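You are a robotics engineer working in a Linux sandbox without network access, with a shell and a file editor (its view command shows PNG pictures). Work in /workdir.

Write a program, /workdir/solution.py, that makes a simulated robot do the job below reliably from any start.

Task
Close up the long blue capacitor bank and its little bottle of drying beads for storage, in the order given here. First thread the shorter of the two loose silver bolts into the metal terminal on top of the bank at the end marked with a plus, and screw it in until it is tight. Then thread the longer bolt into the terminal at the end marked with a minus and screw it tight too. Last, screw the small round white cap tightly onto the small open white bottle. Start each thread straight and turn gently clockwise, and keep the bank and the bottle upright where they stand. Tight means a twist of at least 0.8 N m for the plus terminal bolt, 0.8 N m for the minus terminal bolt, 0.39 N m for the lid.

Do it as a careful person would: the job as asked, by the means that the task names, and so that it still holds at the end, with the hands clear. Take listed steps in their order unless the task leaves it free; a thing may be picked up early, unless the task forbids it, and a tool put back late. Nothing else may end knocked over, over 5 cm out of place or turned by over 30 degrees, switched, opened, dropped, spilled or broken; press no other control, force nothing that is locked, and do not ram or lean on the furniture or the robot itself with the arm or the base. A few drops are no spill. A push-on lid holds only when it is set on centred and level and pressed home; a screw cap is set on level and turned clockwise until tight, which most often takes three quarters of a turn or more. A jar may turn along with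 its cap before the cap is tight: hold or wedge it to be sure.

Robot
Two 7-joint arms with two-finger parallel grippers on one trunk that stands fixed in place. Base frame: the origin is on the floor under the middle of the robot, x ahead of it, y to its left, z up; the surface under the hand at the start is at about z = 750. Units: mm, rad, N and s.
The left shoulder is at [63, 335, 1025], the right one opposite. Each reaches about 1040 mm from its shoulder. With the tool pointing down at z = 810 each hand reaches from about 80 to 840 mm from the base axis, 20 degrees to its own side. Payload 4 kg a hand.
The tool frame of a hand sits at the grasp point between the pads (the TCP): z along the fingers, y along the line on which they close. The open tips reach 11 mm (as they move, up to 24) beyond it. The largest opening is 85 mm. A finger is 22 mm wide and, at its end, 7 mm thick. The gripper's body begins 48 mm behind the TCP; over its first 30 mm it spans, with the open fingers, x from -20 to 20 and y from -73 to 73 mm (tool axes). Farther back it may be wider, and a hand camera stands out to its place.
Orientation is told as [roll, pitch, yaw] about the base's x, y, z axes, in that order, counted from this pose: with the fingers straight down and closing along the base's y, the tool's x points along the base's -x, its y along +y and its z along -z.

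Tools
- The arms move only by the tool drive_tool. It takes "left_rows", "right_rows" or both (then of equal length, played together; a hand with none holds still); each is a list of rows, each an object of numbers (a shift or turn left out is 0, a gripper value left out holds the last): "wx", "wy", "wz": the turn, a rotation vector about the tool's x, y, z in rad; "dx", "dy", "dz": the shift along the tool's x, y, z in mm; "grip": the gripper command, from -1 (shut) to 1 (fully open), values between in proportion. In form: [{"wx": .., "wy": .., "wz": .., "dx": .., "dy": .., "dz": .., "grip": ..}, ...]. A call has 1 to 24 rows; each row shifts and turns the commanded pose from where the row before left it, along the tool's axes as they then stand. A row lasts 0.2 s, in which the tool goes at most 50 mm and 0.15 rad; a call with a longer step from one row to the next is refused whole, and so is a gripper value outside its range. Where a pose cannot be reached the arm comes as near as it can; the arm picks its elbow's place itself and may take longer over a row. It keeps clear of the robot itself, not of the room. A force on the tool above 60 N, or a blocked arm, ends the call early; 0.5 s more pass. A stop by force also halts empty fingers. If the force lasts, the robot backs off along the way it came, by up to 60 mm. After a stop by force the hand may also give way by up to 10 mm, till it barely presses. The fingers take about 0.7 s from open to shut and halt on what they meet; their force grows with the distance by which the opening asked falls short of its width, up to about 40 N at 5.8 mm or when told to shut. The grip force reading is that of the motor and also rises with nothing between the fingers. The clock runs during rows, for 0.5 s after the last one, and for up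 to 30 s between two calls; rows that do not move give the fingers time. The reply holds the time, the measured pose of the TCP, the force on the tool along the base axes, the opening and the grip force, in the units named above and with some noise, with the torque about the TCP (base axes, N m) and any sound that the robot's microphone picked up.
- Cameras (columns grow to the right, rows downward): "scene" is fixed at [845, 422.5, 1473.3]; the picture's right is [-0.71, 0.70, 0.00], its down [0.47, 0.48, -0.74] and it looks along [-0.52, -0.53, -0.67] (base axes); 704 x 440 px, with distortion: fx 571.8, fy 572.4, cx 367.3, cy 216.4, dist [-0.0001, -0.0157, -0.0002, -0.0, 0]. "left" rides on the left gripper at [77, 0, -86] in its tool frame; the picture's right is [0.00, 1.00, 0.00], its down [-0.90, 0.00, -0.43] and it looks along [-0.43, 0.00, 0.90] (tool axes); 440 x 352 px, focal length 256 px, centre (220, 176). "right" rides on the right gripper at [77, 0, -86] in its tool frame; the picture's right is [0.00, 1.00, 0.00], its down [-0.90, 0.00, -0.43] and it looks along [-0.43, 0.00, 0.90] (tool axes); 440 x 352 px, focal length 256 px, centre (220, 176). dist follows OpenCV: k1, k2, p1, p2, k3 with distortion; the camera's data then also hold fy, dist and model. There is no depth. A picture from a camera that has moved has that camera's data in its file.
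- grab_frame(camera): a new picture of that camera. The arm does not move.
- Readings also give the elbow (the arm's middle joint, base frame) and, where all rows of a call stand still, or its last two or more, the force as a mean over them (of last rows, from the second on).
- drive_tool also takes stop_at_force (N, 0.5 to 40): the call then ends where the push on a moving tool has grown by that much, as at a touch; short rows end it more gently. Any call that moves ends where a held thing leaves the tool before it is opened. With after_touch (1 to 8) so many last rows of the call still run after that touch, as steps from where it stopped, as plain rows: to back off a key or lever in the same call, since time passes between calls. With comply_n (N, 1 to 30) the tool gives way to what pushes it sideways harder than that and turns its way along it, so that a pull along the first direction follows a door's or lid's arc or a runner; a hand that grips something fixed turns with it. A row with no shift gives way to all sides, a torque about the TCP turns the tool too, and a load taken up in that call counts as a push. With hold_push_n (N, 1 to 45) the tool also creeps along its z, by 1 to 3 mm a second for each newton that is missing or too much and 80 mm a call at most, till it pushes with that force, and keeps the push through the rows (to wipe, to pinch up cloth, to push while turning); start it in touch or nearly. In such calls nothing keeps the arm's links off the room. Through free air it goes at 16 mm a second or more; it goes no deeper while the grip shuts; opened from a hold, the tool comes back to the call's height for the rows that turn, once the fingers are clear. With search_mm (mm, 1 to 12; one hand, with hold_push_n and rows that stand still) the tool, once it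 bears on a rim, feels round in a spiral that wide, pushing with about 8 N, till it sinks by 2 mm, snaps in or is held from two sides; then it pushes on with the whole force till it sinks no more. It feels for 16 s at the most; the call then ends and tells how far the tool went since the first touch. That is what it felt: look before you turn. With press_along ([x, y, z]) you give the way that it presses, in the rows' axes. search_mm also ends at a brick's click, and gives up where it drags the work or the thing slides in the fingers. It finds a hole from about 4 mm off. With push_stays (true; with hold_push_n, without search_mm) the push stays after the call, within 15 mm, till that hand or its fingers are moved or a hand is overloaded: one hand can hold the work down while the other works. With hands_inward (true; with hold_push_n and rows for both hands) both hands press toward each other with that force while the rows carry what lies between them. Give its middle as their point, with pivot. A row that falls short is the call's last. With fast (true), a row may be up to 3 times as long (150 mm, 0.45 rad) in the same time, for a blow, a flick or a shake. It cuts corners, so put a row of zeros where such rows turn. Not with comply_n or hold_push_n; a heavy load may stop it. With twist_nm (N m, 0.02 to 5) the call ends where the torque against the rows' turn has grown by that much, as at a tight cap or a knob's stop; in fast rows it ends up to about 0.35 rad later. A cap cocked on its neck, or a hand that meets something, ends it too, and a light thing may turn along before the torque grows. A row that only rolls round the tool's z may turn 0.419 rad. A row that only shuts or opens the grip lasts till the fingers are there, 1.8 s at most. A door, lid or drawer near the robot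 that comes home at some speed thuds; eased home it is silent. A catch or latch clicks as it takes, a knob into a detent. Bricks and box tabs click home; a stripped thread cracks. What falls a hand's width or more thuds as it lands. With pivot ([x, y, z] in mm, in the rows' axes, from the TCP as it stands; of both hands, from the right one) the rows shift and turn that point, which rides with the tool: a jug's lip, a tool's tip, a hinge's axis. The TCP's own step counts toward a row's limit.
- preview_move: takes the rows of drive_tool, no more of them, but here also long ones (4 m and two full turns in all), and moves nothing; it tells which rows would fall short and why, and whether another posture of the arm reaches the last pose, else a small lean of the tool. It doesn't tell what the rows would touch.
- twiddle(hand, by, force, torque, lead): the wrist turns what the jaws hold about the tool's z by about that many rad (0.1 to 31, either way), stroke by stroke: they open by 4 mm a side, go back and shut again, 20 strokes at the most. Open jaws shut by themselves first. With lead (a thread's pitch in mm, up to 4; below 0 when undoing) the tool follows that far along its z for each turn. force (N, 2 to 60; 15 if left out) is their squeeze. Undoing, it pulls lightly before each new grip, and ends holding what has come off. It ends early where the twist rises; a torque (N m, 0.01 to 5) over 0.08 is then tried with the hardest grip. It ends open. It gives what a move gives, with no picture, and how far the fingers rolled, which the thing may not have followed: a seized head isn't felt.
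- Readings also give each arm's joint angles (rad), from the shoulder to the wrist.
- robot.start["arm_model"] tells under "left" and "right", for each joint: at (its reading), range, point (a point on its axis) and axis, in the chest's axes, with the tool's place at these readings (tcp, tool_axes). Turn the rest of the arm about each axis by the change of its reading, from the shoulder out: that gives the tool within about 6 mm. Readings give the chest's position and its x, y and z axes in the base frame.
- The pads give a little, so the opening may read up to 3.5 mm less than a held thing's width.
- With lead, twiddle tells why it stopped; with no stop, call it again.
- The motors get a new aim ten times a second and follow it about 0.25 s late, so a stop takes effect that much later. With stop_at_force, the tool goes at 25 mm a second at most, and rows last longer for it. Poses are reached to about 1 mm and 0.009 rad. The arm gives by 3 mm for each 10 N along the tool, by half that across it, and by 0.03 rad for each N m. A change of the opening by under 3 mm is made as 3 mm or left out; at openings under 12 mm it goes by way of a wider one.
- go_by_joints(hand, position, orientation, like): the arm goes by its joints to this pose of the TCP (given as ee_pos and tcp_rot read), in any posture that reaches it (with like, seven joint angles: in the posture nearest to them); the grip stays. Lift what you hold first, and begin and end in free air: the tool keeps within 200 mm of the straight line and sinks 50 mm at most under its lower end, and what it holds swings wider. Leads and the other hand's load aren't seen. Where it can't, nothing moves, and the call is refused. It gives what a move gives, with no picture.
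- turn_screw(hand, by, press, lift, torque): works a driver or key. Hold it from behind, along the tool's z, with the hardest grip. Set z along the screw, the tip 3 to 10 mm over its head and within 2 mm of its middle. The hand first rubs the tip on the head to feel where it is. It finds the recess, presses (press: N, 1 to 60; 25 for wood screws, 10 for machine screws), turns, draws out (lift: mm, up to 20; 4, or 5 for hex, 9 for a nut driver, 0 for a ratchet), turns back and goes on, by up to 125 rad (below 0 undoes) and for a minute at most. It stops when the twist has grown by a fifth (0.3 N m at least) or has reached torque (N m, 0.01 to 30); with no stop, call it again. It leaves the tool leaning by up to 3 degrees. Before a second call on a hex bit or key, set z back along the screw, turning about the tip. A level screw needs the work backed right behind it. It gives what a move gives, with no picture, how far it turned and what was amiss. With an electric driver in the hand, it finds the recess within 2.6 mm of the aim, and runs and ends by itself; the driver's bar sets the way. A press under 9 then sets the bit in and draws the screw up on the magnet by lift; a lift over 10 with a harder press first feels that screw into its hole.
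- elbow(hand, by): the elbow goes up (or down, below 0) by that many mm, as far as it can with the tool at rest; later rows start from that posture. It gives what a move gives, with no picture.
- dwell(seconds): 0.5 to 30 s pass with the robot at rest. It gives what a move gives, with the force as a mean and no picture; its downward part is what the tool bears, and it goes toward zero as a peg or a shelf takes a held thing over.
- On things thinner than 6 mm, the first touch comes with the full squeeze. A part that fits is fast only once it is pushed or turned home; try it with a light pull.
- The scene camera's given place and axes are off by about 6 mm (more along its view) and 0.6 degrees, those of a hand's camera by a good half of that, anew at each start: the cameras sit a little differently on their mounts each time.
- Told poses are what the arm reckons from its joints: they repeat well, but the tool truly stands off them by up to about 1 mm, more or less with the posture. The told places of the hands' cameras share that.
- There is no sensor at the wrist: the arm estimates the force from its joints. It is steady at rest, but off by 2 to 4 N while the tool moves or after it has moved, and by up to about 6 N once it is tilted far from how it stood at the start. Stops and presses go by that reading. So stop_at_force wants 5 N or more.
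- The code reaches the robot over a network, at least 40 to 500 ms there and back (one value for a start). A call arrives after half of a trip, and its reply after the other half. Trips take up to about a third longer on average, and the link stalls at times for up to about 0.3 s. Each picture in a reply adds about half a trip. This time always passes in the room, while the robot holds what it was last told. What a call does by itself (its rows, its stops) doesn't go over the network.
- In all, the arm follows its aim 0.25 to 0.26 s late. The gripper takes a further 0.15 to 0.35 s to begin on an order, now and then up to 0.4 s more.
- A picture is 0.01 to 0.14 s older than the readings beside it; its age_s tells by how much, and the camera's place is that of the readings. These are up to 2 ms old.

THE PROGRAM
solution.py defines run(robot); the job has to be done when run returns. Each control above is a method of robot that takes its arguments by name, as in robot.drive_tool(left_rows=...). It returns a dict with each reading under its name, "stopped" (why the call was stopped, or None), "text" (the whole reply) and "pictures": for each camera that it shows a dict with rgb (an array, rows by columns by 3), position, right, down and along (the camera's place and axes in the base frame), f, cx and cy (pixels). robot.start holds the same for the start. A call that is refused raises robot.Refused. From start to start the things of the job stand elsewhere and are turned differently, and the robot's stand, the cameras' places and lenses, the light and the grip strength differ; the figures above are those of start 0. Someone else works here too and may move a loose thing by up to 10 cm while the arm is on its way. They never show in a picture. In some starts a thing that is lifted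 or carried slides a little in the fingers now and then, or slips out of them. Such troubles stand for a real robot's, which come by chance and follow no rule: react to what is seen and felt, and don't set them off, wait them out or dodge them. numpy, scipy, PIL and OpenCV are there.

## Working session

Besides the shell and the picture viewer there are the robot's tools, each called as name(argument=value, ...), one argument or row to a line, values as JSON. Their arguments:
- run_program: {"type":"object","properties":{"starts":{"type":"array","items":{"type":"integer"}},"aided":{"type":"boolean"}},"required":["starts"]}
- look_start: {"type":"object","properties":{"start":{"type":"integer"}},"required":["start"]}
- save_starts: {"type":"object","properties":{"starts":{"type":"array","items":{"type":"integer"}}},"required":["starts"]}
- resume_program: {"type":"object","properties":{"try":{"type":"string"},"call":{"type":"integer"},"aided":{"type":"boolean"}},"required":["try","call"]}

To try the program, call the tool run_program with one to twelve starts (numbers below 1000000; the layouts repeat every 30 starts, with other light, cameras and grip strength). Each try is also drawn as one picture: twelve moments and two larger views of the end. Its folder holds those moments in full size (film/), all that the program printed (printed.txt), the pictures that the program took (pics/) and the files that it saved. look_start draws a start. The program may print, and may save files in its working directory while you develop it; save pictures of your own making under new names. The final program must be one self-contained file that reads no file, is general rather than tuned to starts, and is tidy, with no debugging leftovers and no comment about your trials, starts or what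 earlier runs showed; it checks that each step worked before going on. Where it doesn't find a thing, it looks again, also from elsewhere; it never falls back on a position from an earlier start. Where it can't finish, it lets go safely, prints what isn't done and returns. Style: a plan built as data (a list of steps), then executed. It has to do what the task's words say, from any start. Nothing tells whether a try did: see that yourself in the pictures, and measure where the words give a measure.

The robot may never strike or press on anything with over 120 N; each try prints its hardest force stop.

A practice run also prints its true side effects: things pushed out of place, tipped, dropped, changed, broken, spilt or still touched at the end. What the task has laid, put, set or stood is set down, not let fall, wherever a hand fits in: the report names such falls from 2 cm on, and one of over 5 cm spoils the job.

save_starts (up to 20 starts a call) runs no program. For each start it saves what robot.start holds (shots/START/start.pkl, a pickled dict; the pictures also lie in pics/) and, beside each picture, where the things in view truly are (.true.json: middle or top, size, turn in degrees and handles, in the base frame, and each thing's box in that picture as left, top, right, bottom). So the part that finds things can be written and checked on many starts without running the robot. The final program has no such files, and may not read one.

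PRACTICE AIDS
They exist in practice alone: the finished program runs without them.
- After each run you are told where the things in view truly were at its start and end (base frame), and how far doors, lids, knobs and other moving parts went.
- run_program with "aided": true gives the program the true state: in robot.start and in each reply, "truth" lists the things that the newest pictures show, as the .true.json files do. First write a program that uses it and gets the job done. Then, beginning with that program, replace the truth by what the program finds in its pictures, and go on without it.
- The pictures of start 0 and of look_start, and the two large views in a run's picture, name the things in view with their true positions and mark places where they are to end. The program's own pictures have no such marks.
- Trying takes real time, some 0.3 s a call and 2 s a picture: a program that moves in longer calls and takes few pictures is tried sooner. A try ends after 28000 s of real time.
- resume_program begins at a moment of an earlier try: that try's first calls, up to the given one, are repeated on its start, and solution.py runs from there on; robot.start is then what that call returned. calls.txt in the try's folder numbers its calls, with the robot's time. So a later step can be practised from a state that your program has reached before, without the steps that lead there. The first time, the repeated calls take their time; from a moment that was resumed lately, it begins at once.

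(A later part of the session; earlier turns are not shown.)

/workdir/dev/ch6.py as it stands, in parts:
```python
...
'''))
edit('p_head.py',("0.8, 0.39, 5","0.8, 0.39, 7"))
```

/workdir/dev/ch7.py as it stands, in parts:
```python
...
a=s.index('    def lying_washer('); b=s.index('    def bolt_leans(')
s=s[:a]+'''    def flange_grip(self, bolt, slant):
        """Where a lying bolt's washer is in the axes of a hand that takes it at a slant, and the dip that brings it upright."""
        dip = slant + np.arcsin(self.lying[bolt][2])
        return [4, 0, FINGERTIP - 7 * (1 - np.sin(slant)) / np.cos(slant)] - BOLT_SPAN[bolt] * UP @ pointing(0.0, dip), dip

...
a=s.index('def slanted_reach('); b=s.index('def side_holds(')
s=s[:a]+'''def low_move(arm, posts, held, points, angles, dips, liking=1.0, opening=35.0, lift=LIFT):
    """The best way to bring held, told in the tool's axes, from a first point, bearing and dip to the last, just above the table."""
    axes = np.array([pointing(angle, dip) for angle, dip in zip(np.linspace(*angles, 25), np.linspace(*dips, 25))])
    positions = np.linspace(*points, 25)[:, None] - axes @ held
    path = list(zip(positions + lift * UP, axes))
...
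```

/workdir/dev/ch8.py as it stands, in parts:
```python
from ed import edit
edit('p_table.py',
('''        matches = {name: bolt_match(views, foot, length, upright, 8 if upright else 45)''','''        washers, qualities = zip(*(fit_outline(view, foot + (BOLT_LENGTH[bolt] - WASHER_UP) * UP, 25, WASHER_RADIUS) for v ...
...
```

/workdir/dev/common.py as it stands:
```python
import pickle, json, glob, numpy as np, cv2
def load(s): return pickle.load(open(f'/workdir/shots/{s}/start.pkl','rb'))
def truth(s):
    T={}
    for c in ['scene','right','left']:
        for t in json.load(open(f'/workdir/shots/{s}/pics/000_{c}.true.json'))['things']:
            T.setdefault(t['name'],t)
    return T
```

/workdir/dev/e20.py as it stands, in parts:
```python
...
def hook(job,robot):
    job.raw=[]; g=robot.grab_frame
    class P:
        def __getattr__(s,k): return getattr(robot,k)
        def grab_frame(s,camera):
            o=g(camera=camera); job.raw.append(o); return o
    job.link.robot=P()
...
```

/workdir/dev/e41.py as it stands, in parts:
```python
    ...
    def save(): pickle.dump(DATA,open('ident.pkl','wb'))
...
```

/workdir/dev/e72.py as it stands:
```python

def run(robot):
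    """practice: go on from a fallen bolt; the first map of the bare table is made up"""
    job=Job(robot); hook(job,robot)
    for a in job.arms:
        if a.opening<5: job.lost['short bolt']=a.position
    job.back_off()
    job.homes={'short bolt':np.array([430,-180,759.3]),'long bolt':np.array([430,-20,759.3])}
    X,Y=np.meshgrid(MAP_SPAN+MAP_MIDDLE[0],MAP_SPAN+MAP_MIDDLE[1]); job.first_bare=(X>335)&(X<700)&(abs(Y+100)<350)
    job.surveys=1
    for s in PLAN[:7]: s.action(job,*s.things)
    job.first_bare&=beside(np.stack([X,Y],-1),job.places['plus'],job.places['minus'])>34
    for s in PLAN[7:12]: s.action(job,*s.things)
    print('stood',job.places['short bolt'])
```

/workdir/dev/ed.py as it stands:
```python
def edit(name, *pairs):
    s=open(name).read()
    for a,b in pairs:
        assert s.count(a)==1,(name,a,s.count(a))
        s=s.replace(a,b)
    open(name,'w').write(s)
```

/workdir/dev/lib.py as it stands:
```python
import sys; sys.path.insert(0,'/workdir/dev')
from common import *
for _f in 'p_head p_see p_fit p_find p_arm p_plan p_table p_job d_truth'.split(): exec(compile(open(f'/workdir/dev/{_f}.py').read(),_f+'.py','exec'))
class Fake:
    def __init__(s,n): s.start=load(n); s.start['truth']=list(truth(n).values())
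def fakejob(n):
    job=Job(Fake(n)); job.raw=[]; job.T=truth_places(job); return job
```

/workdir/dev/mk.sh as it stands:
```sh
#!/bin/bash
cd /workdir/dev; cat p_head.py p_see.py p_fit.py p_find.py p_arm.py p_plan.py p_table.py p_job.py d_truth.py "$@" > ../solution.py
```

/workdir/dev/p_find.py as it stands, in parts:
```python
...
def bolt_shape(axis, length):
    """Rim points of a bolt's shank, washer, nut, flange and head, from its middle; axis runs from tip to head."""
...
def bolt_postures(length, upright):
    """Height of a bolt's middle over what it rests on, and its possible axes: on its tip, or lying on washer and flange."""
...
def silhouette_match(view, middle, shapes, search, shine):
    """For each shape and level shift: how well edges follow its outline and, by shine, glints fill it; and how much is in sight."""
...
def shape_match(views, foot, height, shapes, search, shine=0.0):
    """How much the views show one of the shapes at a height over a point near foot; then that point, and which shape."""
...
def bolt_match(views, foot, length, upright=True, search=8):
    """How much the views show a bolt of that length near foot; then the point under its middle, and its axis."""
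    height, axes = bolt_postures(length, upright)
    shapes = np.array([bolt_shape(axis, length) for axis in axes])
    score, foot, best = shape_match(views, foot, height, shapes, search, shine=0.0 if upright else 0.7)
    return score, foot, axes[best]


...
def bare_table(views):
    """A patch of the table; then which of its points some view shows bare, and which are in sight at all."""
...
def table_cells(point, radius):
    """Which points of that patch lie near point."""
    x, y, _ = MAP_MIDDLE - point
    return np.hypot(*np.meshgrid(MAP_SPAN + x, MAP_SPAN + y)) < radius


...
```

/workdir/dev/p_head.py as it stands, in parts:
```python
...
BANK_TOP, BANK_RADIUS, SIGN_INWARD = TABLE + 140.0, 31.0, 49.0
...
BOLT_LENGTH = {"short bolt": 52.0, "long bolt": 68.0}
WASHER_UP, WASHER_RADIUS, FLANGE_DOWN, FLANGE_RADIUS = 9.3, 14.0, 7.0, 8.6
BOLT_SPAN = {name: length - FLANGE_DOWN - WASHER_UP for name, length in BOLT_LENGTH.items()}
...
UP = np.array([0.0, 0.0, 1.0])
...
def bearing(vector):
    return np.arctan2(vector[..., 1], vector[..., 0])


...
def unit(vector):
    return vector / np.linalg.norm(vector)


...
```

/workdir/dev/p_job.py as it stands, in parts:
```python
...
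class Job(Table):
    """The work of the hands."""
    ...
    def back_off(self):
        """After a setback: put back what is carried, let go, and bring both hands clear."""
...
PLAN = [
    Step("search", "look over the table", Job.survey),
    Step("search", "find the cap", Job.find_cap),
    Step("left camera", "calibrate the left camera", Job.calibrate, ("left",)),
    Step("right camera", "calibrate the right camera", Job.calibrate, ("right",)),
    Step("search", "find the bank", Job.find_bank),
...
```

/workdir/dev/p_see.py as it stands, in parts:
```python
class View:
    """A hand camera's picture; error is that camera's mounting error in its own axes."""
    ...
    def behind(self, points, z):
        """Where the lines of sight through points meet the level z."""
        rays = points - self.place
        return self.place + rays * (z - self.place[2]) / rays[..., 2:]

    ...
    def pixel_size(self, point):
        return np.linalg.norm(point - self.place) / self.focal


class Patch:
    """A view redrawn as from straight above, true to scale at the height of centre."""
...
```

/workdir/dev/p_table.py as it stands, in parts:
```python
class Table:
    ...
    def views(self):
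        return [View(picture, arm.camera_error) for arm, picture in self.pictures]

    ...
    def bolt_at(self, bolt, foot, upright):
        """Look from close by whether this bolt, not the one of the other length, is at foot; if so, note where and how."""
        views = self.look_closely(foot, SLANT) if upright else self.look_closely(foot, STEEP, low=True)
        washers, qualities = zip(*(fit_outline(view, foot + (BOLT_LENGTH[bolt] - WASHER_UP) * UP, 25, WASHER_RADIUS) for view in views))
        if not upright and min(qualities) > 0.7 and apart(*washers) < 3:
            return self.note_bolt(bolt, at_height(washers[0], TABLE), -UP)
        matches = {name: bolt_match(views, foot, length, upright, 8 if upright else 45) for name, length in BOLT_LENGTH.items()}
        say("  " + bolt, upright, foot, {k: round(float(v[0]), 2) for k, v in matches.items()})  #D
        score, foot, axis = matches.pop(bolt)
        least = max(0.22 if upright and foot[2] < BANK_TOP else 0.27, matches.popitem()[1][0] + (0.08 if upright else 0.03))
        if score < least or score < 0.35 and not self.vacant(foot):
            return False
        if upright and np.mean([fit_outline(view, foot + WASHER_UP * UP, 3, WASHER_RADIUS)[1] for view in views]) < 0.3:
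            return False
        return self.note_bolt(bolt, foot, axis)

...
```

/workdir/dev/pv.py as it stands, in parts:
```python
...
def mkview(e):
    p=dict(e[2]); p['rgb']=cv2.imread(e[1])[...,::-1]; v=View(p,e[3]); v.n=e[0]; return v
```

```bash
cd /workdir && cut -c1-220 runs/083_start350/log.txt | tail -n +16 | tail -32; sed -n 154,175p runs/080_start350/log.txt | cut -c1-200
```

```text
  bank [(0.76, [551.0, -306.0, 893.0]), (0.74, [597.0, 18.0, 893.0]), (0.23, [577.0, -89.0, 893.0]), (0.23, [580.0, -265.0, 893.0]), (0.2, [605.0, -76.0, 893.0]), (0.19, [556.0, -89.0, 893.0]), (0.18, [589.0, -196.0, 893
  signs [0.0, 0.71]
  bottles [(0.42, [377.0, 322.0]), (0.21, [537.0, -299.0]), (0.1, [156.0, -638.0])]
  bottle [377.33, 322.13, 814.0] 0.55 [376.59, 322.33, 814.0] 171.0
  long bolt True [429.94, -19.58, 750.0] {'short bolt': 0.2, 'long bolt': 0.48}
  short bolt False [665.0, -60.0, 750.0] {'short bolt': 0.3, 'long bolt': 0.31}
  short bolt False [675.0, 150.0, 750.0] {'short bolt': 0.11, 'long bolt': 0.1}
  short bolt False [502.5, -330.0, 750.0] {'short bolt': 0.2, 'long bolt': 0.22}
  short bolt True [552.01, -305.98, 890.0] {'short bolt': 0.19, 'long bolt': 0.11}
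  short bolt True [597.2, 15.88, 890.0] {'short bolt': 0.08, 'long bolt': 0.02}
STEP 1268.9 pick up the short bolt
  pick short bolt left 0.08 angle -9.99 8.0
  locate [542.41, -70.51, 750.0] 0.25 [-7.04, 4.07, 0.0] [[0.9, 1.1, 0.39], [0.0, 3.3, 0.04], [-2.1, 0.2, 0.02]]
SETBACK the short bolt is not where it was
STEP 1305.7 look over the table
STEP 1348.2 find the cap
  cap 0.691865 [420.82, 120.91, 762.0]
STEP 1348.2 find the bank
  bank [(0.75, [602.0, 17.0, 893.0]), (0.73, [551.0, -306.0, 893.0]), (0.25, [490.0, -48.0, 893.0]), (0.21, [484.0, -80.0, 893.0]), (0.2, [563.0, -7.0, 893.0]), (0.17, [531.0, -257.0, 893.0]), (0.13, 
STEP 1348.2 find the bottle
  bottles [(0.38, [377.0, 322.0]), (0.15, [532.0, -316.0]), (0.04, [535.0, -108.0])]
  bottle [376.93, 321.8, 814.0] 0.46 [376.73, 321.39, 814.0] 171.0
STEP 1378.2 find the long bolt
  long bolt True [430.44, -19.37, 750.0] {'short bolt': 0.17, 'long bolt': 0.43}
STEP 1404.6 find the short bolt
  short bolt True [535.03, -66.35, 750.0] {'short bolt': 0.24, 'long bolt': 0.09}
STEP 1423.3 note what else is on the table
  clutter 64 {'cap': [420.8, 120.9, 762.0], 'plus': [602.1, 17.2, 893.0], 'minus': [550.8, -305.6, 893.0], 'bottle': [376.7, 321.4, 814.0], 'long bolt': [429.8, -19.6, 759.3], 'short bolt': [541.9, -7
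STEP 1423.3 stand the short bolt up if it lies
STEP 1423.3 stand the long bolt up if it lies
STEP 1423.3 pick up the short bolt
  pick short bolt left 0.32 angle -10.1 8.0
```

```bash
cd /workdir/dev && cat p_find.py; ls ../runs/083_start350/pics | tail -30
```

```text
def score_map(view, kind, centre, half, step):
    score, height = KINDS[kind]
    layer = functools.lru_cache(None)(lambda z: Patch(view, at_height(centre, z), half, step))
    return layer(height), score(layer)


def support(views, kind, point):
    """How much the better two of the three steepest views of point show such a thing there."""
    views = sorted((view for view in views if view.sees(point, 10)), key=lambda view: apart(view.place, point) / (view.place - point)[2])
    scores = [0.0, 0.0]
    for view in views[:3]:
        patch, score = score_map(view, kind, point, 45, 1.0)
        scores.append(score[np.linalg.norm(patch.points - point, axis=-1) < 7].max())
    return np.mean(sorted(scores)[-2:])


def distinct(peaks, gap):
    """The places of the peaks that lie over the table, best first, without those that are near a better one."""
    places = []
    for _, place in sorted(peaks, key=by_score, reverse=True):
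        if place[0] > NEAR_EDGE and all(apart(place, other) > gap for other in places):
            places.append(place)
    return places


def spots(views, kind):
    """Places where some view shows what may be such a thing."""
    maps = (score_map(view, kind, view.on_plane(view.middle, TABLE), 380, 1.25) for view in views)
    return distinct([peak for patch, score in maps for peak in patch.peaks(score, 0.12)[:4]], 12)


def candidates(views, kind):
    """Support and place of each spot, best first."""
    return sorted(((support(views, kind, place), place) for place in spots(views, kind)), key=by_score, reverse=True)


def bolt_shape(axis, length):
    """Rim points of a bolt's shank, washer, nut, flange and head, from its middle; axis runs from tip to head."""
    across, t = unit(np.cross(axis, [0.3, 0.1, 1.0])), np.arange(24)[:, None] * np.pi / 12
    rim = np.cos(t) * across + np.sin(t) * np.cross(axis, across)
    sizes = [(0, length - 7, 4), (WASHER_UP - 1.6, WASHER_UP, WASHER_RADIUS), (10, 18, 7),
             (length - 8, length - 6, FLANGE_RADIUS), (length - 6, length - 0.5, 7)]
    return np.array([np.r_[low * axis + radius * rim, high * axis + radius * rim] for low, high, radius in sizes]) - length / 2 * axis


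def bolt_postures(length, upright):
    """Height of a bolt's middle over what it rests on, and its possible axes: on its tip, or lying on washer and flange."""
    if upright:
        return length / 2, [UP]
    slope = np.arctan2(WASHER_RADIUS - FLANGE_RADIUS, length - FLANGE_DOWN - WASHER_UP)
    axes = np.cos(slope) * heading(np.arange(120) * np.pi / 60) - np.sin(slope) * UP
    return FLANGE_RADIUS + (length / 2 - FLANGE_DOWN) * np.sin(slope), axes


def correlate(image, kernel):
    return cv2.matchTemplate(np.asarray(image, np.float32), np.asarray(kernel, np.float32), cv2.TM_CCORR)


def silhouette_match(view, middle, shapes, search, shine):
    """For each shape and level shift: how well edges follow its outline and, by shine, glints fill it; and how much is in sight."""
    flats = (view.behind(middle + shapes, middle[2]) - middle)[..., :2]
    half, found = int(abs(flats).max()) + 9, []
    patch = Patch(view, middle, half + search, 1.0)
    bank = cv2.morphologyEx(patch.blue().astype(np.uint8), cv2.MORPH_OPEN, np.ones((5, 5)))
    free = (1 - cv2.dilate(bank, np.ones((7, 7))) * (middle[2] < BANK_TOP)) * patch.seen
    glints = patch.glints() * free
    for flat in flats:
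        mask = np.zeros((4 * half + 2,) * 2, np.uint8)
        for corners in np.rint((flat + half + 0.25) * 32).astype(np.int32):
            cv2.fillConvexPoly(mask, cv2.convexHull(corners), 1, shift=4)
        mask = cv2.resize(mask.astype(np.float32), None, fx=0.5, fy=0.5, interpolation=cv2.INTER_AREA)
        down, right = np.gradient(cv2.GaussianBlur(mask, (0, 0), 0.7))
        rim = np.hypot(down, right)
        outline = (right + 1j * down) ** 2 / (rim + 1e-6) / rim.sum()
        band = abs(cv2.distanceTransform((mask < 0.5).astype(np.uint8), cv2.DIST_L2, 3) - 2.5 * patch.pixel - 3) < 2
        edges = cv2.dilate(sum(correlate(part(patch.grain) * free, part(outline)) for part in (np.real, np.imag)), np.ones((3, 3)))
        edges -= 0.5 * correlate(patch.busy * free, band / band.sum())
        filled = correlate(glints, mask / mask.sum() - band / band.sum())
        found.append(((1 - shine) * edges + shine * filled, correlate(free, rim / rim.sum())))
    return np.swapaxes(found, 0, 1)


def shape_match(views, foot, height, shapes, search, shine=0.0):
    """How much the views show one of the shapes at a height over a point near foot; then that point, and which shape."""
    middle, total, weights = foot + height * UP, np.zeros((len(shapes),) + (2 * search + 1,) * 2), 0.3
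    for view in views:
        if view.sees(middle, 20) and apart(view.place, middle) < 1.5 * (view.place[2] - foot[2]):
            match, in_sight = silhouette_match(view, middle, shapes, search, shine)
            weight = in_sight * min(1.0, 1.2 / view.pixel_size(middle)) ** 2
            total, weights = total + weight * match, weights + weight * in_sight
    score = total / weights
    best, y, x = np.unravel_index(score.argmax(), score.shape)
    rows, columns = np.indices(score.shape[1:]) - search
    crest = ramp(score[best], score.max() - 0.1, score.max()) * (np.hypot(rows + search - y, columns + search - x) < 4)
    return score.max(), foot + [np.average(columns, weights=crest), np.average(rows, weights=crest), 0], best


def bolt_match(views, foot, length, upright=True, search=8):
    """How much the views show a bolt of that length near foot; then the point under its middle, and its axis."""
    height, axes = bolt_postures(length, upright)
    shapes = np.array([bolt_shape(axis, length) for axis in axes])
    score, foot, best = shape_match(views, foot, height, shapes, search, shine=0.0 if upright else 0.7)
    return score, foot, axes[best]


def bottle_match(views, place, capped):
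    """How much the views show the bottle near place; then its mouth, and the bearing of its long axis."""
    angles, rim = np.arange(20) * np.pi / 20, heading(np.arange(24) * np.pi / 12)
    neck = (CAP_RADIUS, CAP_RADIUS) if capped else NECK_AXES
    parts = [[(0, BOTTLE_AXES), (45, BOTTLE_AXES), (56, (16.0, 13.5))], [(56, neck), (60, neck), (70 if capped else 64, neck)]]
    shape = np.array([np.vstack([rim * [*half_axes, 0] + (z - 32) * UP for z, half_axes in part]) for part in parts])
    score, foot, best = shape_match(views, at_height(place, TABLE), 32, np.array([shape @ turn(angle * UP).T for angle in angles]), 8)
    return score, at_height(foot, MOUTH_Z), angles[best]


def bolt_swing(view, flange, span, forward):
    """The turn by which a bolt that is held at its flange has left the upright, told by the near rim of its washer."""
    ahead, aside = np.mgrid[-60:61, -25:26].reshape(2, -1, 1) * 0.008
    swings, washer = ahead * np.cross(forward, UP) + aside * forward, flange - span * UP
    rim = (WASHER_RADIUS * heading(bearing(forward) + np.linspace(-1.5, 1.5, 31)) - span * UP) @ np.swapaxes(turn(swings), 1, 2)
    patch = Patch(view, washer, 60, 0.4)
    flat = (view.behind(flange + rim, washer[2]) - patch.points[0, 0]) / patch.step
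    cells = np.rint(flat).astype(int).clip(0, len(patch.points) - 1)
    normal = 1j * np.gradient(flat[..., 0] + 1j * flat[..., 1], axis=1)
    match = (patch.edges[cells[..., 1], cells[..., 0]] * (abs(normal) / normal) ** 2).real.mean(1)
    return swings[(match - 0.15 * np.linalg.norm(swings, axis=1)).argmax()]


def cross_bar(views, terminal, other):
    """How dark the cross bar of the sign beside a terminal is, as a share of its long bar."""
    along = unit(at_height(other - terminal, 0))
    span = np.arange(-24, 25) * 0.5
    grid = at_height(terminal, BANK_TOP) + (SIGN_INWARD + span[None, :, None]) * along + span[:, None, None] * np.cross(UP, along)
    bar = np.zeros((23, 23))
    for columns in (slice(1, 8), slice(15, 22)):
        bar[10:13, columns], bar[5:8, columns], bar[15:18, columns] = -2, 1, 1
    sums = np.zeros(2)
    for view in views:
        tone = np.log(view.colours(grid)[..., 2] + 10)
        tone = np.minimum(tone, np.median(tone) + 0.1)
        long_bar, cross = correlate(tone, bar), correlate(tone, bar.T)
        best = (long_bar + 0.5 * cross.clip(0)).argmax()
        sums += cross.flat[best], long_bar.flat[best]
    return sums[0] / max(sums[1], 4.0)


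def bare_table(views):
    """A patch of the table; then which of its points some view shows bare, and which are in sight at all."""
    free = seen = np.zeros((len(MAP_SPAN),) * 2, np.uint8)
    for view in views:
        patch = Patch(view, MAP_MIDDLE, MAP_SPAN[-1], MAP_SPAN[1] - MAP_SPAN[0])
        near = patch.seen & (np.linalg.norm(patch.points - view.place, axis=-1) < 620)
        calm = near & (patch.mean(patch.busy, 5) < 0.25) & patch.plain()
        if calm.sum() > 100:
            shade = np.log((cv2.blur(patch.rgb, (3, 3)) + 8) / (np.median(patch.rgb[calm], 0) + 8))
            alike = calm & (abs(shade - shade[..., 1:2]).max(-1) < 0.22) & (shade[..., 1] > -0.9)
            free = free | cv2.morphologyEx(alike.astype(np.uint8), cv2.MORPH_OPEN, np.ones((7, 7)))
            seen = seen | near
    return patch, free, seen


def table_cells(point, radius):
    """Which points of that patch lie near point."""
    x, y, _ = MAP_MIDDLE - point
    return np.hypot(*np.meshgrid(MAP_SPAN + x, MAP_SPAN + y)) < radius


def fresh_spots(was_free, views, near):
    """Points of the table that were bare and are no longer; first those with bare table all round and close to near."""
    patch, free, seen = bare_table(views)
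    score = patch.mean(was_free & seen & (1 - free), 20) * (0.3 + patch.mean(free, 58, 44))
    return distinct([(height / (200 + apart(place, near)), place) for height, place in patch.peaks(score, 0.15)], 40)


def other_things(views, bare):
    """Points of the table, 20 mm apart, that no view shows bare; the table is bare round the point bare."""
    patch, free, seen = bare_table(views)
    points, labels = patch.points, cv2.connectedComponents(free)[1]
    around = labels[(free > 0) & (np.linalg.norm(points - bare, axis=-1) < 100)]
    if not len(around):
        return np.zeros((0, 3))
    table, hull = (labels == np.bincount(around).argmax()).astype(np.uint8), np.zeros_like(free)
    inland = cv2.erode(table, np.ones((17, 17)))
    if inland.any():
        cv2.fillConvexPoly(hull, cv2.convexHull(cv2.findNonZero(inland)), 1)
    things = cv2.morphologyEx(hull & seen & (1 - table), cv2.MORPH_OPEN, np.ones((9, 9)))
    return points[::8, ::8][(things - cv2.erode(things, np.ones((17, 17))))[::8, ::8] > 0]
506_left.json
506_left.png
509_left.json
509_left.png
511_left.json
511_left.png
517_right.json
517_right.png
521_right.json
521_right.png
525_right.json
525_right.png
527_right.json
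527_right.png
531_left.json
531_left.png
534_left.json
534_left.png
539_right.json
539_right.png
543_right.json
543_right.png
546_right.json
546_right.png
548_right.json
548_right.png
552_left.json
552_left.png
554_left.json
554_left.png
```

```bash
cd /workdir/dev && cat t64.py | head -40; grep -n CAL ../runs/083_start350/log.txt; ls ../runs/083_start350/pics | grep png | tail -22 | tr '\n' ' '
```

```text
from lib import *
import glob,json,re
from PIL import Image
d='../runs/080_start350/pics/'
for f in sorted(glob.glob(d+'[5-7]??_*.png')):
    p=json.load(open(f[:-4]+'.json'))
    if apart(p['position'],[540,-70])>150 or p['position'][2]>1100: continue
    p['rgb']=np.array(Image.open(f).convert('RGB')); v=View(p,np.zeros(6))
    if not v.sees(np.array([540,-70,790.]),20): continue
    print(f[-13:-4],np.round(p['position']),[(c[:2].round().tolist(),round(float(q),2)) for L in (52,68) for c,q in [fit_outline(v,np.array([540,-72,750+L-9.3]),25,WASHER_RADIUS)]])
8:CAL left [3.27, -2.55, 6.44, 1.98, 1.73, -11.58] [420.0, 120.18, 762.0] 0.14
15:CAL right [0.46, 1.93, -3.51, 1.56, 0.58, -4.39] [419.6, 120.68, 762.0] 0.3
489_right.png 491_right.png 493_right.png 495_right.png 497_right.png 500_right.png 504_left.png 506_left.png 509_left.png 511_left.png 517_right.png 521_right.png 525_right.png 527_right.png 531_left.png 534_left.png 539_right.png 543_right.png 546_right.png 548_right.png 552_left.png 554_left.png 
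```

```bash
cd /workdir/dev && cat lib.py; cat > t65.py <<'E'
from lib import *
import glob,json,re
from PIL import Image
d='../runs/083_start350/pics/'
err={'left':np.array([3.27, -2.55, 6.44, 1.98e-3, 1.73e-3, -11.58e-3]),'right':np.array([0.46, 1.93, -3.51, 1.56e-3, 0.58e-3, -4.39e-3])}
V=[]
for f in sorted(glob.glob(d+'5[12]?_*.png')):
    p=json.load(open(f[:-4]+'.json'))
    p['rgb']=np.array(Image.open(f).convert('RGB')); v=View(p,err[f[-9:-4].strip('_')]); print(f[-13:],np.round(p['position'])); V.append(v)
V=V[-2:]
ims=[]
for L in (52,68):
    s,foot,ax=bolt_match(V,np.array([665,-60,750.]),L,False,45); print(L,s,foot,np.degrees(bearing(ax)))
    h,_=bolt_postures(L,False)
    for v in V:
        P=Patch(v,np.array([670,-65,750+h]),60,0.3); im=P.rgb.astype(np.uint8).copy()
        fl=(v.behind(foot+h*UP+bolt_shape(ax,L),750+h)-P.points[0,0])[...,:2]/0.3
        for c in fl: cv2.polylines(im,[cv2.convexHull(c.astype(np.int32))],True,(255,0,0),1)
        ims.append(im)
Image.fromarray(np.vstack([np.hstack(ims[:2]),np.hstack(ims[2:])])).save('/tmp/a.png')
E
python t65.py
```

```text
import sys; sys.path.insert(0,'/workdir/dev')
from common import *
for _f in 'p_head p_see p_fit p_find p_arm p_plan p_table p_job d_truth'.split(): exec(compile(open(f'/workdir/dev/{_f}.py').read(),_f+'.py','exec'))
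class Fake:
    def __init__(s,n): s.start=load(n); s.start['truth']=list(truth(n).values())
def fakejob(n):
    job=Job(Fake(n)); job.raw=[]; job.T=truth_places(job); return job
/511_left.png [366. 352. 967.]
517_right.png [557. -80. 967.]
521_right.png [303.  42. 968.]
525_right.png [ 624. -133. 1039.]
527_right.png [ 658.   -9. 1040.]
52 0.30383408699520953 [677.9981659  -70.88789253 750.        ] 114.0
68 0.305603841067717 [671.0998224  -67.01709753 750.        ] 129.0
```

View /tmp/a.png

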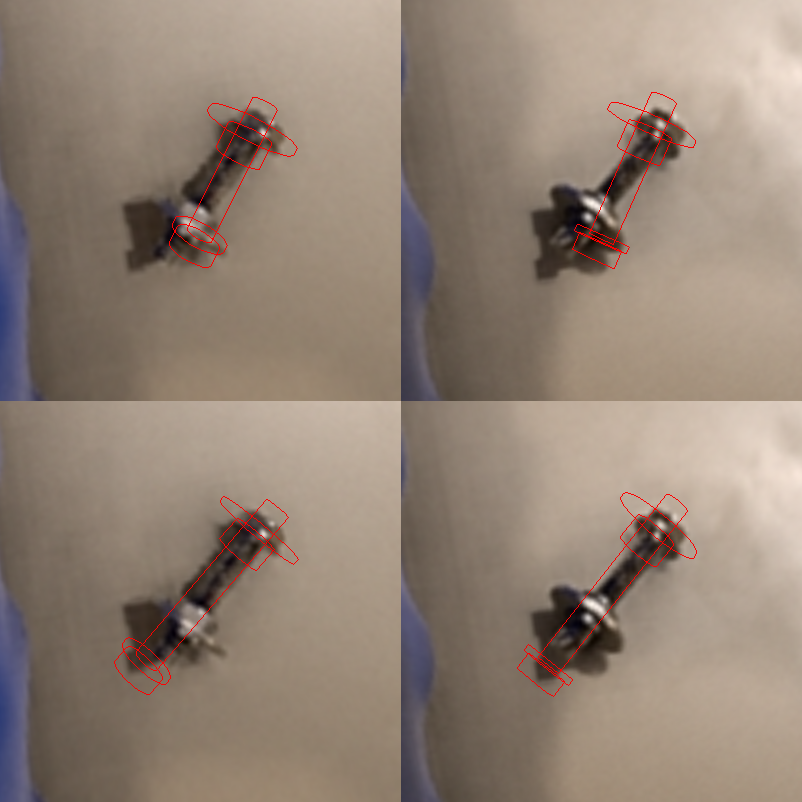

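```bash
cd /workdir/dev && grep -l "False, *45\|False,45" t*.py; ls *.pkl /tmp/*.pkl 2>/dev/null; grep -l "bolt False" ../runs/*/log.txt | wc -l; cat > t66.py <<'E'
from lib import *
import glob,json,re
from PIL import Image
d='../runs/083_start350/pics/'
err={'left':np.array([3.27, -2.55, 6.44, 1.98e-3, 1.73e-3, -11.58e-3]),'right':np.array([0.46, 1.93, -3.51, 1.56e-3, 0.58e-3, -4.39e-3])}
V=[]
for f in sorted(glob.glob(d+'52[57]_*.png')):
    p=json.load(open(f[:-4]+'.json'))
    p['rgb']=np.array(Image.open(f).convert('RGB')); v=View(p,err[f[-9:-4].strip('_')]); V.append(v)
def shape(axis,length,slid):
    across, t = unit(np.cross(axis, [0.3, 0.1, 1.0])), np.arange(24)[:, None] * np.pi / 12
    rim = np.cos(t) * across + np.sin(t) * np.cross(axis, across)
    sizes = [(0, length - 7, 4), (WASHER_UP - 1.6+slid, WASHER_UP+slid, WASHER_RADIUS), (10, 18, 7),
             (length - 8, length - 6, FLANGE_RADIUS), (length - 6, length - 0.5, 7)]
    return np.array([np.r_[low * axis + radius * rim, high * axis + radius * rim] for low, high, radius in sizes]) - length / 2 * axis
for slid in (0,2,3.9):
  for shine in (0,0.35,0.7):
    h,axes=bolt_postures(52,False)
    out=[]
    for sel in (axes[:,1]>0,axes[:,1]<=0):
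        s,foot,b=shape_match(V,np.array([665,-60,750.]),h,np.array([shape(a,52,slid) for a in axes[sel]]),45,shine)
        out.append((round(s,3),foot[:2].round(1).tolist(),round(np.degrees(bearing(axes[sel][b])))))
    print(slid,shine,out)
E
python t66.py
```

```text
t65.py
/tmp/r42.pkl
/tmp/r44.pkl
bot.pkl
held.pkl
lying.pkl
49
0 0 [(np.float64(0.152), [621.2, -23.0], 78), (np.float64(0.161), [675.6, -71.0], -51)]
0 0.35 [(np.float64(0.201), [679.2, -76.8], 132), (np.float64(0.232), [675.9, -71.1], -51)]
0 0.7 [(np.float64(0.304), [678.0, -70.9], 114), (np.float64(0.303), [676.1, -71.1], -51)]
2 0 [(np.float64(0.145), [621.2, -22.1], 78), (np.float64(0.24), [674.9, -70.0], -51)]
2 0.35 [(np.float64(0.189), [679.5, -77.5], 132), (np.float64(0.282), [675.1, -70.2], -51)]
2 0.7 [(np.float64(0.296), [677.2, -70.1], 114), (np.float64(0.327), [675.8, -70.7], -51)]
3.9 0 [(np.float64(0.142), [621.3, -22.1], 75), (np.float64(0.271), [674.4, -69.5], -51)]
3.9 0.35 [(np.float64(0.187), [679.4, -77.6], 129), (np.float64(0.302), [674.7, -69.6], -51)]
3.9 0.7 [(np.float64(0.291), [679.1, -72.8], 111), (np.float64(0.338), [675.4, -69.9], -51)]
```

```bash
cd /workdir/dev && grep -l lying.pkl *.py; f=$(grep -l lying.pkl *.py | tail -1); cat $f; python - <<'E'
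import pickle
D=pickle.load(open('lying.pkl','rb')); print(len(D), type(D[0]), D[0].keys() if isinstance(D[0],dict) else len(D[0]))
E
```

```text
t41.py
t42.py
from pv import *
import sys
from multiprocessing import Pool
cv2.setNumThreads(1)
D=pickle.load(open('lying.pkl','rb'))
POS=[0,1,3,5,6,8,10,19,26,29,30,31,32,33,34,35,36,37,38,42,43,44,45,47,52,55,59,62,63,64,65,66,67,68,69,70,71,74,77,78,79,80,84,88,91,95,99,100,104,105,108,112,113,115,118,121,125,129,133,137,141]
def parts(view, middle, shapes, search):
    flats = (view.behind(middle + shapes, middle[2]) - middle)[..., :2]
    half, found = int(abs(flats).max()) + 9, []
    patch = Patch(view, middle, half + search, 1.0)
    bank = cv2.morphologyEx(patch.blue().astype(np.uint8), cv2.MORPH_OPEN, np.ones((5, 5)))
    free = (1 - cv2.dilate(bank, np.ones((7, 7))) * (middle[2] < BANK_TOP)) * patch.seen
    tone=np.sqrt(patch.grey); px=patch.pixel
    fine=cv2.GaussianBlur(tone,(0,0),0.7*px)-cv2.GaussianBlur(tone,(0,0),2*px)
    e=cv2.GaussianBlur(fine**2,(0,0),px)
    sharp=e/(e+0.02)
    dy,dx=np.gradient(fine*px); g=(dx+1j*dy)**2; B=lambda v: cv2.GaussianBlur(np.float32(v),(0,0),2*px)
    c=B(abs(g))-np.hypot(B(g.real),B(g.imag)); odd=c/(c+0.002+0.1*B(abs(g)))
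    for flat in flats:
        mask = np.zeros((4 * half + 2,) * 2, np.uint8)
        for corners in np.rint((flat + half + 0.25) * 32).astype(np.int32):
            cv2.fillConvexPoly(mask, cv2.convexHull(corners), 1, shift=4)
        mask = cv2.resize(mask.astype(np.float32), None, fx=0.5, fy=0.5, interpolation=cv2.INTER_AREA)
        down, right = np.gradient(cv2.GaussianBlur(mask, (0, 0), 0.7))
        rim = np.hypot(down, right)
        outline = (right + 1j * down) ** 2 / (rim + 1e-6) / rim.sum()
        band = abs(cv2.distanceTransform((mask < 0.5).astype(np.uint8), cv2.DIST_L2, 3) - 2.5 * patch.pixel - 3) < 2
        edges = cv2.dilate(sum(correlate(part(patch.grain) * free, part(outline)) for part in (np.real, np.imag)), np.ones((3, 3)))
        k=mask/mask.sum()-band/band.sum()
        found.append((edges - 0.5 * correlate(patch.busy * free, band / band.sum()), correlate(sharp*free,k), correlate(odd*free,k), correlate(free, rim / rim.sum())))
    return np.swapaxes(found, 0, 1)
W=[(1,0,0),(0,1,0),(0,0,1),(0.5,0,0.5),(0.2,0.4,0.4),(0.3,0.35,0.35),(0,0.5,0.5)]
def one(k):
    x=D[k]; V=[mkview(e) for e in x['views']]; out={}
    for name,length in BOLT_LENGTH.items():
        if k not in POS and name!=x['bolt']: continue
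        h,axes=bolt_postures(length,False); axes=axes[::2]; shapes=np.array([bolt_shape(a,length) for a in axes]); mid=x['foot']+h*UP
        tot,ws=0,0.3
        for v in V:
            P=parts(v,mid,shapes,45); w=P[3]*min(1,1.2/v.pixel_size(mid))**2; tot=tot+w*P[:3]; ws=ws+w*P[3]
        S=tot/ws; r=[]
        for w in W:
            s=np.tensordot(w,S,1); b,y,xx=np.unravel_index(s.argmax(),s.shape); r.append((s.max(),mid[0]+xx-45,mid[1]+y-45,b*6))
        out[name]=np.array(r)
    return out
if __name__=='__main__':
    R=Pool().map(one,range(len(D))); pickle.dump(R,open('/tmp/r42.pkl','wb'))
    other={'short bolt':'long bolt','long bolt':'short bolt'}
    for i,w in enumerate(W):
        p=np.sort([R[k][D[k]['bolt']][i,0] for k in POS]); n=np.sort([R[k][D[k]['bolt']][i,0] for k in range(len(D)) if k not in POS and k not in (130,120)])
        m=np.sort([R[k][D[k]['bolt']][i,0]-R[k][other[D[k]['bolt']]][i,0] for k in POS])
        print(w,'pos',p[[0,1,3,6,30]].round(2),'neg',n[[-1,-2,-5,-50]].round(2),'lead',m[[0,1,3,6,30]].round(2))
        print('    worst neg',sorted([k for k in range(len(D)) if k not in POS],key=lambda k:-R[k][D[k]['bolt']][i,0])[:7],'worst pos',sorted(POS,key=lambda k:R[k][D[k]['bolt']][i,0])[:5])
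165 <class 'dict'> dict_keys(['run', 'bolt', 'foot', 'old', 'views', 'ends'])
```

```bash
cd /workdir/dev && nproc && cat pv.py | head -20 && cat > t67.py <<'E'
from pv import *
from multiprocessing import Pool
cv2.setNumThreads(1)
D=pickle.load(open('lying.pkl','rb'))
POS=[0,1,3,5,6,8,10,19,26,29,30,31,32,33,34,35,36,37,38,42,43,44,45,47,52,55,59,62,63,64,65,66,67,68,69,70,71,74,77,78,79,80,84,88,91,95,99,100,104,105,108,112,113,115,118,121,125,129,133,137,141]
def shape(axis,length,slid):
    s=bolt_shape(axis,length); s[1]+=slid*axis; return s
def one(k):
    x=D[k]; V=[mkview(e) for e in x['views']]; length=BOLT_LENGTH[x['bolt']]; out=[]
    for slid in (0,1.5,3.7):
        h,axes=bolt_postures(length,False); axes=axes[::2]; shapes=np.array([shape(a,length,slid) for a in axes]); mid=x['foot']+h*UP
        S=[]
        for shine in (0,1):
            tot,ws=0,0.3
            for v in V:
                m,ins=silhouette_match(v,mid,shapes,45,shine); w=ins*min(1,1.2/v.pixel_size(mid))**2; tot=tot+w*m; ws=ws+w*ins
            S.append(tot/ws)
        out.append([((1-sh)*S[0]+sh*S[1]).max((1,2)) for sh in (0.4,0.55,0.7)])
    return out
if __name__=='__main__':
    R=np.array(Pool().map(one,range(len(D)))); np.save('/tmp/r67.npy',R)
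    NEG=[k for k in range(len(D)) if k not in POS and k not in (130,120)]
    ref=R[POS,0,2].argmax(1)
    near=np.array([abs((np.arange(60)-b+30)%60-30)<8 for b in ref])
    for name,sel in [('0',[0]),('1.5',[1]),('0+3.7',[0,2])]:
        for j,sh in enumerate((0.4,0.55,0.7)):
            S=R[:,sel,j].max(1); P=S[POS]
            lead=np.sort(np.where(near,P,0).max(1)-np.where(near,0,P).max(1))
            print(name,sh,'pos',np.sort(P.max(1))[[0,1,3,6,30]].round(2),'neg',np.sort(S[NEG].max(1))[[-1,-2,-5,-50]].round(2),'dir lead',lead[[0,1,3,6,30]].round(3))
E
time python t67.py
```

```text
2
from lib import *
import re,os
def cal(d):
    L=open(d+'/log.txt').read()
    return {h:np.array(eval(v))/[1,1,1,1000,1000,1000] for h,v in re.findall(r'CAL (\w+) (\[.*?\])',L)}
def allviews(d):
    C=cal(d); out=[]
    for f in sorted(glob.glob(d+'/pics/*_left.json')+glob.glob(d+'/pics/*_right.json'),key=lambda f:int(os.path.basename(f).split('_')[0])):
        p=json.load(open(f)); h=f[:-5].split('_')[-1]; out.append((int(os.path.basename(f).split('_')[0]),f[:-5]+'.png',p,C[h]))
    return out
def mkview(e):
    p=dict(e[2]); p['rgb']=cv2.imread(e[1])[...,::-1]; v=View(p,e[3]); v.n=e[0]; return v
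0 0.4 pos [0.21 0.21 0.22 0.23 0.28] neg [0.2  0.2  0.2  0.14] dir lead [0.023 0.027 0.045 0.055 0.103]
0 0.55 pos [0.25 0.25 0.26 0.27 0.31] neg [0.22 0.22 0.2  0.14] dir lead [0.036 0.04  0.053 0.056 0.09 ]
0 0.7 pos [0.29 0.29 0.3  0.3  0.34] neg [0.26 0.25 0.2  0.16] dir lead [0.041 0.049 0.05  0.053 0.078]
1.5 0.4 pos [0.21 0.21 0.21 0.22 0.28] neg [0.21 0.2  0.2  0.14] dir lead [0.039 0.055 0.062 0.063 0.098]
1.5 0.55 pos [0.24 0.25 0.25 0.26 0.3 ] neg [0.22 0.22 0.2  0.14] dir lead [0.05  0.055 0.06  0.065 0.09 ]
1.5 0.7 pos [0.28 0.29 0.29 0.3  0.35] neg [0.27 0.25 0.2  0.16] dir lead [0.043 0.05  0.057 0.06  0.079]
0+3.7 0.4 pos [0.21 0.21 0.22 0.23 0.29] neg [0.21 0.2  0.2  0.14] dir lead [0.042 0.055 0.056 0.065 0.103]
0+3.7 0.55 pos [0.25 0.25 0.26 0.27 0.32] neg [0.23 0.22 0.2  0.15] dir lead [0.053 0.054 0.056 0.067 0.093]
0+3.7 0.7 pos [0.29 0.29 0.3  0.3  0.36] neg [0.28 0.25 0.21 0.16] dir lead [0.041 0.051 0.053 0.059 0.082]
real	3m42.091s
user	6m43.830s
sys	0m2.248s
```

```bash
cd /workdir && grep -h "True \[.*890.0\]" runs/*/log.txt | python3 -c "
import sys,re
v=[]
for l in sys.stdin:
    d=eval(l[l.index('{'):]); n='short bolt' if l.strip().startswith('short') else 'long bolt'; o=[k for k in d if k!=n][0]; v.append((d[n],d[o]))
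print(len(v),sorted(v)[-12:])"
```

```text
118 [(0.15, 0.17), (0.15, 0.19), (0.16, 0.06), (0.16, 0.12), (0.16, 0.15), (0.16, 0.15), (0.16, 0.17), (0.18, 0.06), (0.18, 0.13), (0.19, 0.1), (0.19, 0.11), (0.2, 0.1)]
```

```bash
cd /workdir/dev && cat > ch9.py <<'E'
from ed import edit
edit('p_find.py',
('def bolt_shape(axis, length):\n    """Rim points of a bolt\'s shank, washer, nut, flange and head, from its middle; axis runs from tip to head."""',
 'def bolt_shape(axis, length, play):\n    """Rim points of a bolt\'s shank, washer, nut, flange and head, from its middle; axis runs from tip to head."""'),
('(WASHER_UP - 1.6, WASHER_UP, WASHER_RADIUS), (10, 18, 7),','(WASHER_UP + play - 1.6, WASHER_UP + play, WASHER_RADIUS), (10, 18, 7),'),
('''    shapes = np.array([bolt_shape(axis, length) for axis in axes])
    score, foot, best = shape_match(views, foot, height, shapes, search, shine=0.0 if upright else 0.7)
    return score, foot, axes[best]''',
'''    shapes = np.array([bolt_shape(axis, length, play) for play in ([0.0] if upright else [0.0, WASHER_PLAY]) for axis in axes])
    score, foot, best = shape_match(views, foot, height, shapes, search, shine=0.0 if upright else 0.6)
    return score, foot, axes[best % len(axes)]'''))
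edit('p_head.py',('WASHER_UP, WASHER_RADIUS, FLANGE_DOWN, FLANGE_RADIUS = 9.3, 14.0, 7.0, 8.6','WASHER_UP, WASHER_PLAY, WASHER_RADIUS, FLANGE_DOWN, FLANGE_RADIUS = 9.3, 3.7, 14.0, 7.0, 8.6'))
edit('p_table.py',('least = max(0.22 if upright and foot[2] < BANK_TOP else 0.27, matches.popitem()[1][0] + (0.08 if upright else 0.03))','least = max(0.22 if upright and foot[2] < BANK_TOP else 0.25, matches.popitem()[1][0] + 0.08 * upright)'))
E
python ch9.py; grep -n "bolt_shape" p_*.py; sed -i 's/bolt_shape(ax,L)/bolt_shape(ax,L,3.7)/' t65.py; python t65.py | tail -2
```

```text
p_find.py:38:def bolt_shape(axis, length, play):
p_find.py:102:    shapes = np.array([bolt_shape(axis, length, play) for play in ([0.0] if upright else [0.0, WASHER_PLAY]) for axis in axes])
52 0.329581805122515 [675.05754969 -69.77872054 750.        ] -51.00000000000005
68 0.2724772077040293 [671.07225862 -68.15141205 750.        ] 135.0
```

```bash
cd /workdir/dev && ./mk.sh e72.py
```

```text
(no output)
```

resume_program(
  try="080_start350",
  call=391,
  aided=true,
)

```text
start 350: the program crashed; ended at 1368 s after 81 calls; force stops 0; side effects: plus bolt tipped; picture: runs/084_start350/film.png
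truly, at the start (base frame, mm): supercapacitor bank middle [574.0, -140.0, 821.0], turned -98.0 degrees; silica gel bottle middle [377.0, 322.0, 782.0], turned -8.0 degrees; plus terminal bolt middle [430.0, -180.0, 776.0], turned 90.0 degrees; plus terminal washer middle [430.0, -180.0, 758.0], slid to -0.2 (shut 0.0, open 27.0); minus terminal bolt middle [430.0, -20.0, 784.0], turned 90.0 degrees; minus terminal nut middle [430.0, -20.0, 765.0], turned to 90.0 degrees (shut 0.0, open 12470.0); minus terminal washer middle [430.0, -20.0, 758.0], slid to -0.2 (shut 0.0, open 43.0); lid middle [420.0, 120.0, 756.0], turned 90.0 degrees
truly, at the end (base frame, mm): supercapacitor bank middle [574.0, -140.0, 821.0], turned -98.0 degrees; silica gel bottle middle [377.0, 322.0, 782.0], turned -8.0 degrees; plus spring washer middle [664.0, -58.0, 764.0], slid to 0.3 (shut 0.0, open 28.0); plus terminal washer middle [665.0, -59.0, 764.0], slid to 3.7 (shut 0.0, open 27.0); plus terminal bolt middle [674.0, -69.0, 762.0], turned -132.0 degrees; minus terminal bolt middle [430.0, -20.0, 784.0], turned 90.0 degrees; minus terminal nut middle [430.0, -20.0, 765.0], turned to 90.0 degrees (shut 0.0, open 12470.0); minus spring washer middle [430.0, -20.0, 761.0], slid to 0.3 (shut 0.0, open 44.0); minus terminal washer middle [430.0, -20.0, 758.0], slid to -0.2 (shut 0.0, open 43.0); nine-volt battery middle [780.0, 115.0, 774.0], turned 100.0 degrees; insulating tape middle [670.0, 150.0, 759.0], turned 90.0 degrees; multimeter middle [840.0, -235.0, 766.0], turned 83.0 degrees; multimeter range dial middle [856.0, -237.0, 784.0], turned to 54.0 degrees (shut 0.0, open 180.0); black banana plug middle [899.0, -232.0, 783.0], turned 83.0 degrees; nine-volt battery middle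 [768.0, 165.0, 774.0], turned 75.0 degrees; red banana plug middle [896.0, -251.0, 783.0], turned 83.0 degrees
truly, parts that move: plus terminal washer slides from 0 (shut) to 27 (open) mm: -0.2 at the start, -0.2 to 3.7 on the way, 3.7 at the end; minus terminal nut turns from 0 (shut) to 12470 (open) degrees: 90 at the start, 90 to 90 on the way, 90 at the end; minus terminal washer slides from 0 (shut) to 43 (open) mm: -0.2 at the start, -0.2 to -0.2 on the way, -0.2 at the end; plus terminal nut turns from 0 (shut) to 7862 (open) degrees: 90 at the start, 90 to 90 on the way, 90 at the end; plus spring washer slides from 0 (shut) to 28 (open) mm: 0.3 at the start, 0.3 to 0.3 on the way, 0.3 at the end; disc case lid turns from 0 (shut) to 175 (open) degrees: -0 at the start, -0 to -0 on the way, -0 at the end; multimeter range dial turns from 0 (shut) to 180 (open) degrees: 54 at the start, 54 to 54 on the way, 54 at the end; minus spring washer slides from 0 (shut) to 44 (open) mm: 0.3 at the start, 0.3 to 0.3 on the way, 0.3 at the end
Traceback (most recent call last):
  File "solution.py", line 1768, in run
    for s in PLAN[7:12]: s.action(job,*s.things)
                         ~~~~~~~~^^^^^^^^^^^^^^^
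  File "solution.py", line 1271, in stand_bolt
    perform, move = self.best_move(bolt)
                    ~~~~~~~~~~~~~~^^^^^^
  File "solution.py", line 1264, in best_move
    raise Setback(f"there is no room to take the fallen {bolt}")
<run_path>.Setback: there is no room to take the fallen short bolt
```

```bash
cd /workdir && cut -c1-220 runs/084_start350/log.txt | tail -n +20 | tail -32
```

```text
  long bolt True [430.22, -19.7, 750.0] {'short bolt': 0.21, 'long bolt': 0.4}
  short bolt False [665.0, -60.0, 750.0] {'short bolt': 0.34, 'long bolt': 0.28}
  clutter 189 {'cap': [419.8, 120.7, 762.0], 'plus': [596.8, 17.7, 893.0], 'minus': [550.9, -305.2, 893.0], 'bottle': [376.8, 322.3, 814.0], 'long bolt': [430.4, -19.2, 759.3], 'short bolt': [675.0, -69.7, 759.3]}
   lifting_moves ['short bolt'] []
   sliding_moves ['short bolt'] []
   lifting_moves ['short bolt', 'clutter'] []
   sliding_moves ['short bolt', 'clutter'] []
```

```bash
cd /workdir/dev && cat t61.py
```

```text
from lib import *
import time,sys
import lib
lib.LOG=open('/dev/null','w')
for n in map(int,sys.argv[1:]):
    rng=np.random.default_rng(n); out=[]
    for k in range(6):
        j=fakejob(n); j.homes={b:j.places[b] for b in BOLT_LENGTH}
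        edge=j.homes['long bolt'][0]-98
        X,Y=np.meshgrid(MAP_SPAN+MAP_MIDDLE[0],MAP_SPAN+MAP_MIDDLE[1]); j.first_bare=(X>edge)&(X<edge+380)
        b=list(BOLT_LENGTH)[k%2]
        if b=='long bolt': j.mounted['short bolt']='plus'; del j.places['short bolt']
        P,M=j.places['plus'],j.places['minus']
        while True:
            p=j.homes[b]+[rng.uniform(-70,200),rng.uniform(-200,200),0]
            if clearance(np.array([[*p,25]]),j.posts([b]),False)>0: break
        j.places[b]=p; j.lying[b]=bolt_postures(BOLT_LENGTH[b],False)[1][rng.integers(120)]
        t=time.time(); seq=[]
        for _ in range(5):
            try: f,m=j.best_move(b)
            except Setback: seq.append('X'); break
            seq.append(('s' if f==j.draw_out else 'l')+('U' if m.upright else '')+'%.2f'%m.merit)
            if m.upright: break
            d=bearing(m.path[-1][1][:,0])-bearing(m.axes[:,0]); j.lying[b]=turn(d*UP)@j.lying[b]
            j.places[b]=at_height(m.goal+(f!=j.draw_out)*(BOLT_LENGTH[b]/2-WASHER_UP)*j.lying[b],759.3)
        out.append(f"{int(beside(p,P,M)-31)}:{'>'.join(seq)}({int(time.time()-t)}s)")
    print(n,'  '.join(out),flush=True)
```

```bash
cd /workdir/dev && cat > e72.py <<'E'

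def run(robot):
    """practice: go on from a fallen bolt; the first map of the bare table is made up"""
    job=Job(robot); hook(job,robot)
    for a in job.arms:
        if a.opening<5: job.lost['short bolt']=a.position
    job.back_off()
    job.homes={'short bolt':np.array([430,-180,759.3]),'long bolt':np.array([430,-20,759.3])}
    job.surveys=1
    for s in PLAN[:7]: s.action(job,*s.things)
    T={t['name']:t for o in job.raw for t in o.get('truth',[])}['plus terminal bolt']
    job.first_bare=np.any([bare_table(job.views())[1],*(table_cells(np.array(p),45) for p in [*job.homes.values(),T['centre']])],0)
    try:
        for s in PLAN[7:12]: s.action(job,*s.things)
    except Setback as e: print('SETBACK',e); job.back_off()
    pickle.dump((job.places,job.lying,job.first_bare,job.clutter),open('state.pkl','wb'))
    print('stood',job.places.get('short bolt'))
E
./mk.sh e72.py
```

```text
(no output)
```

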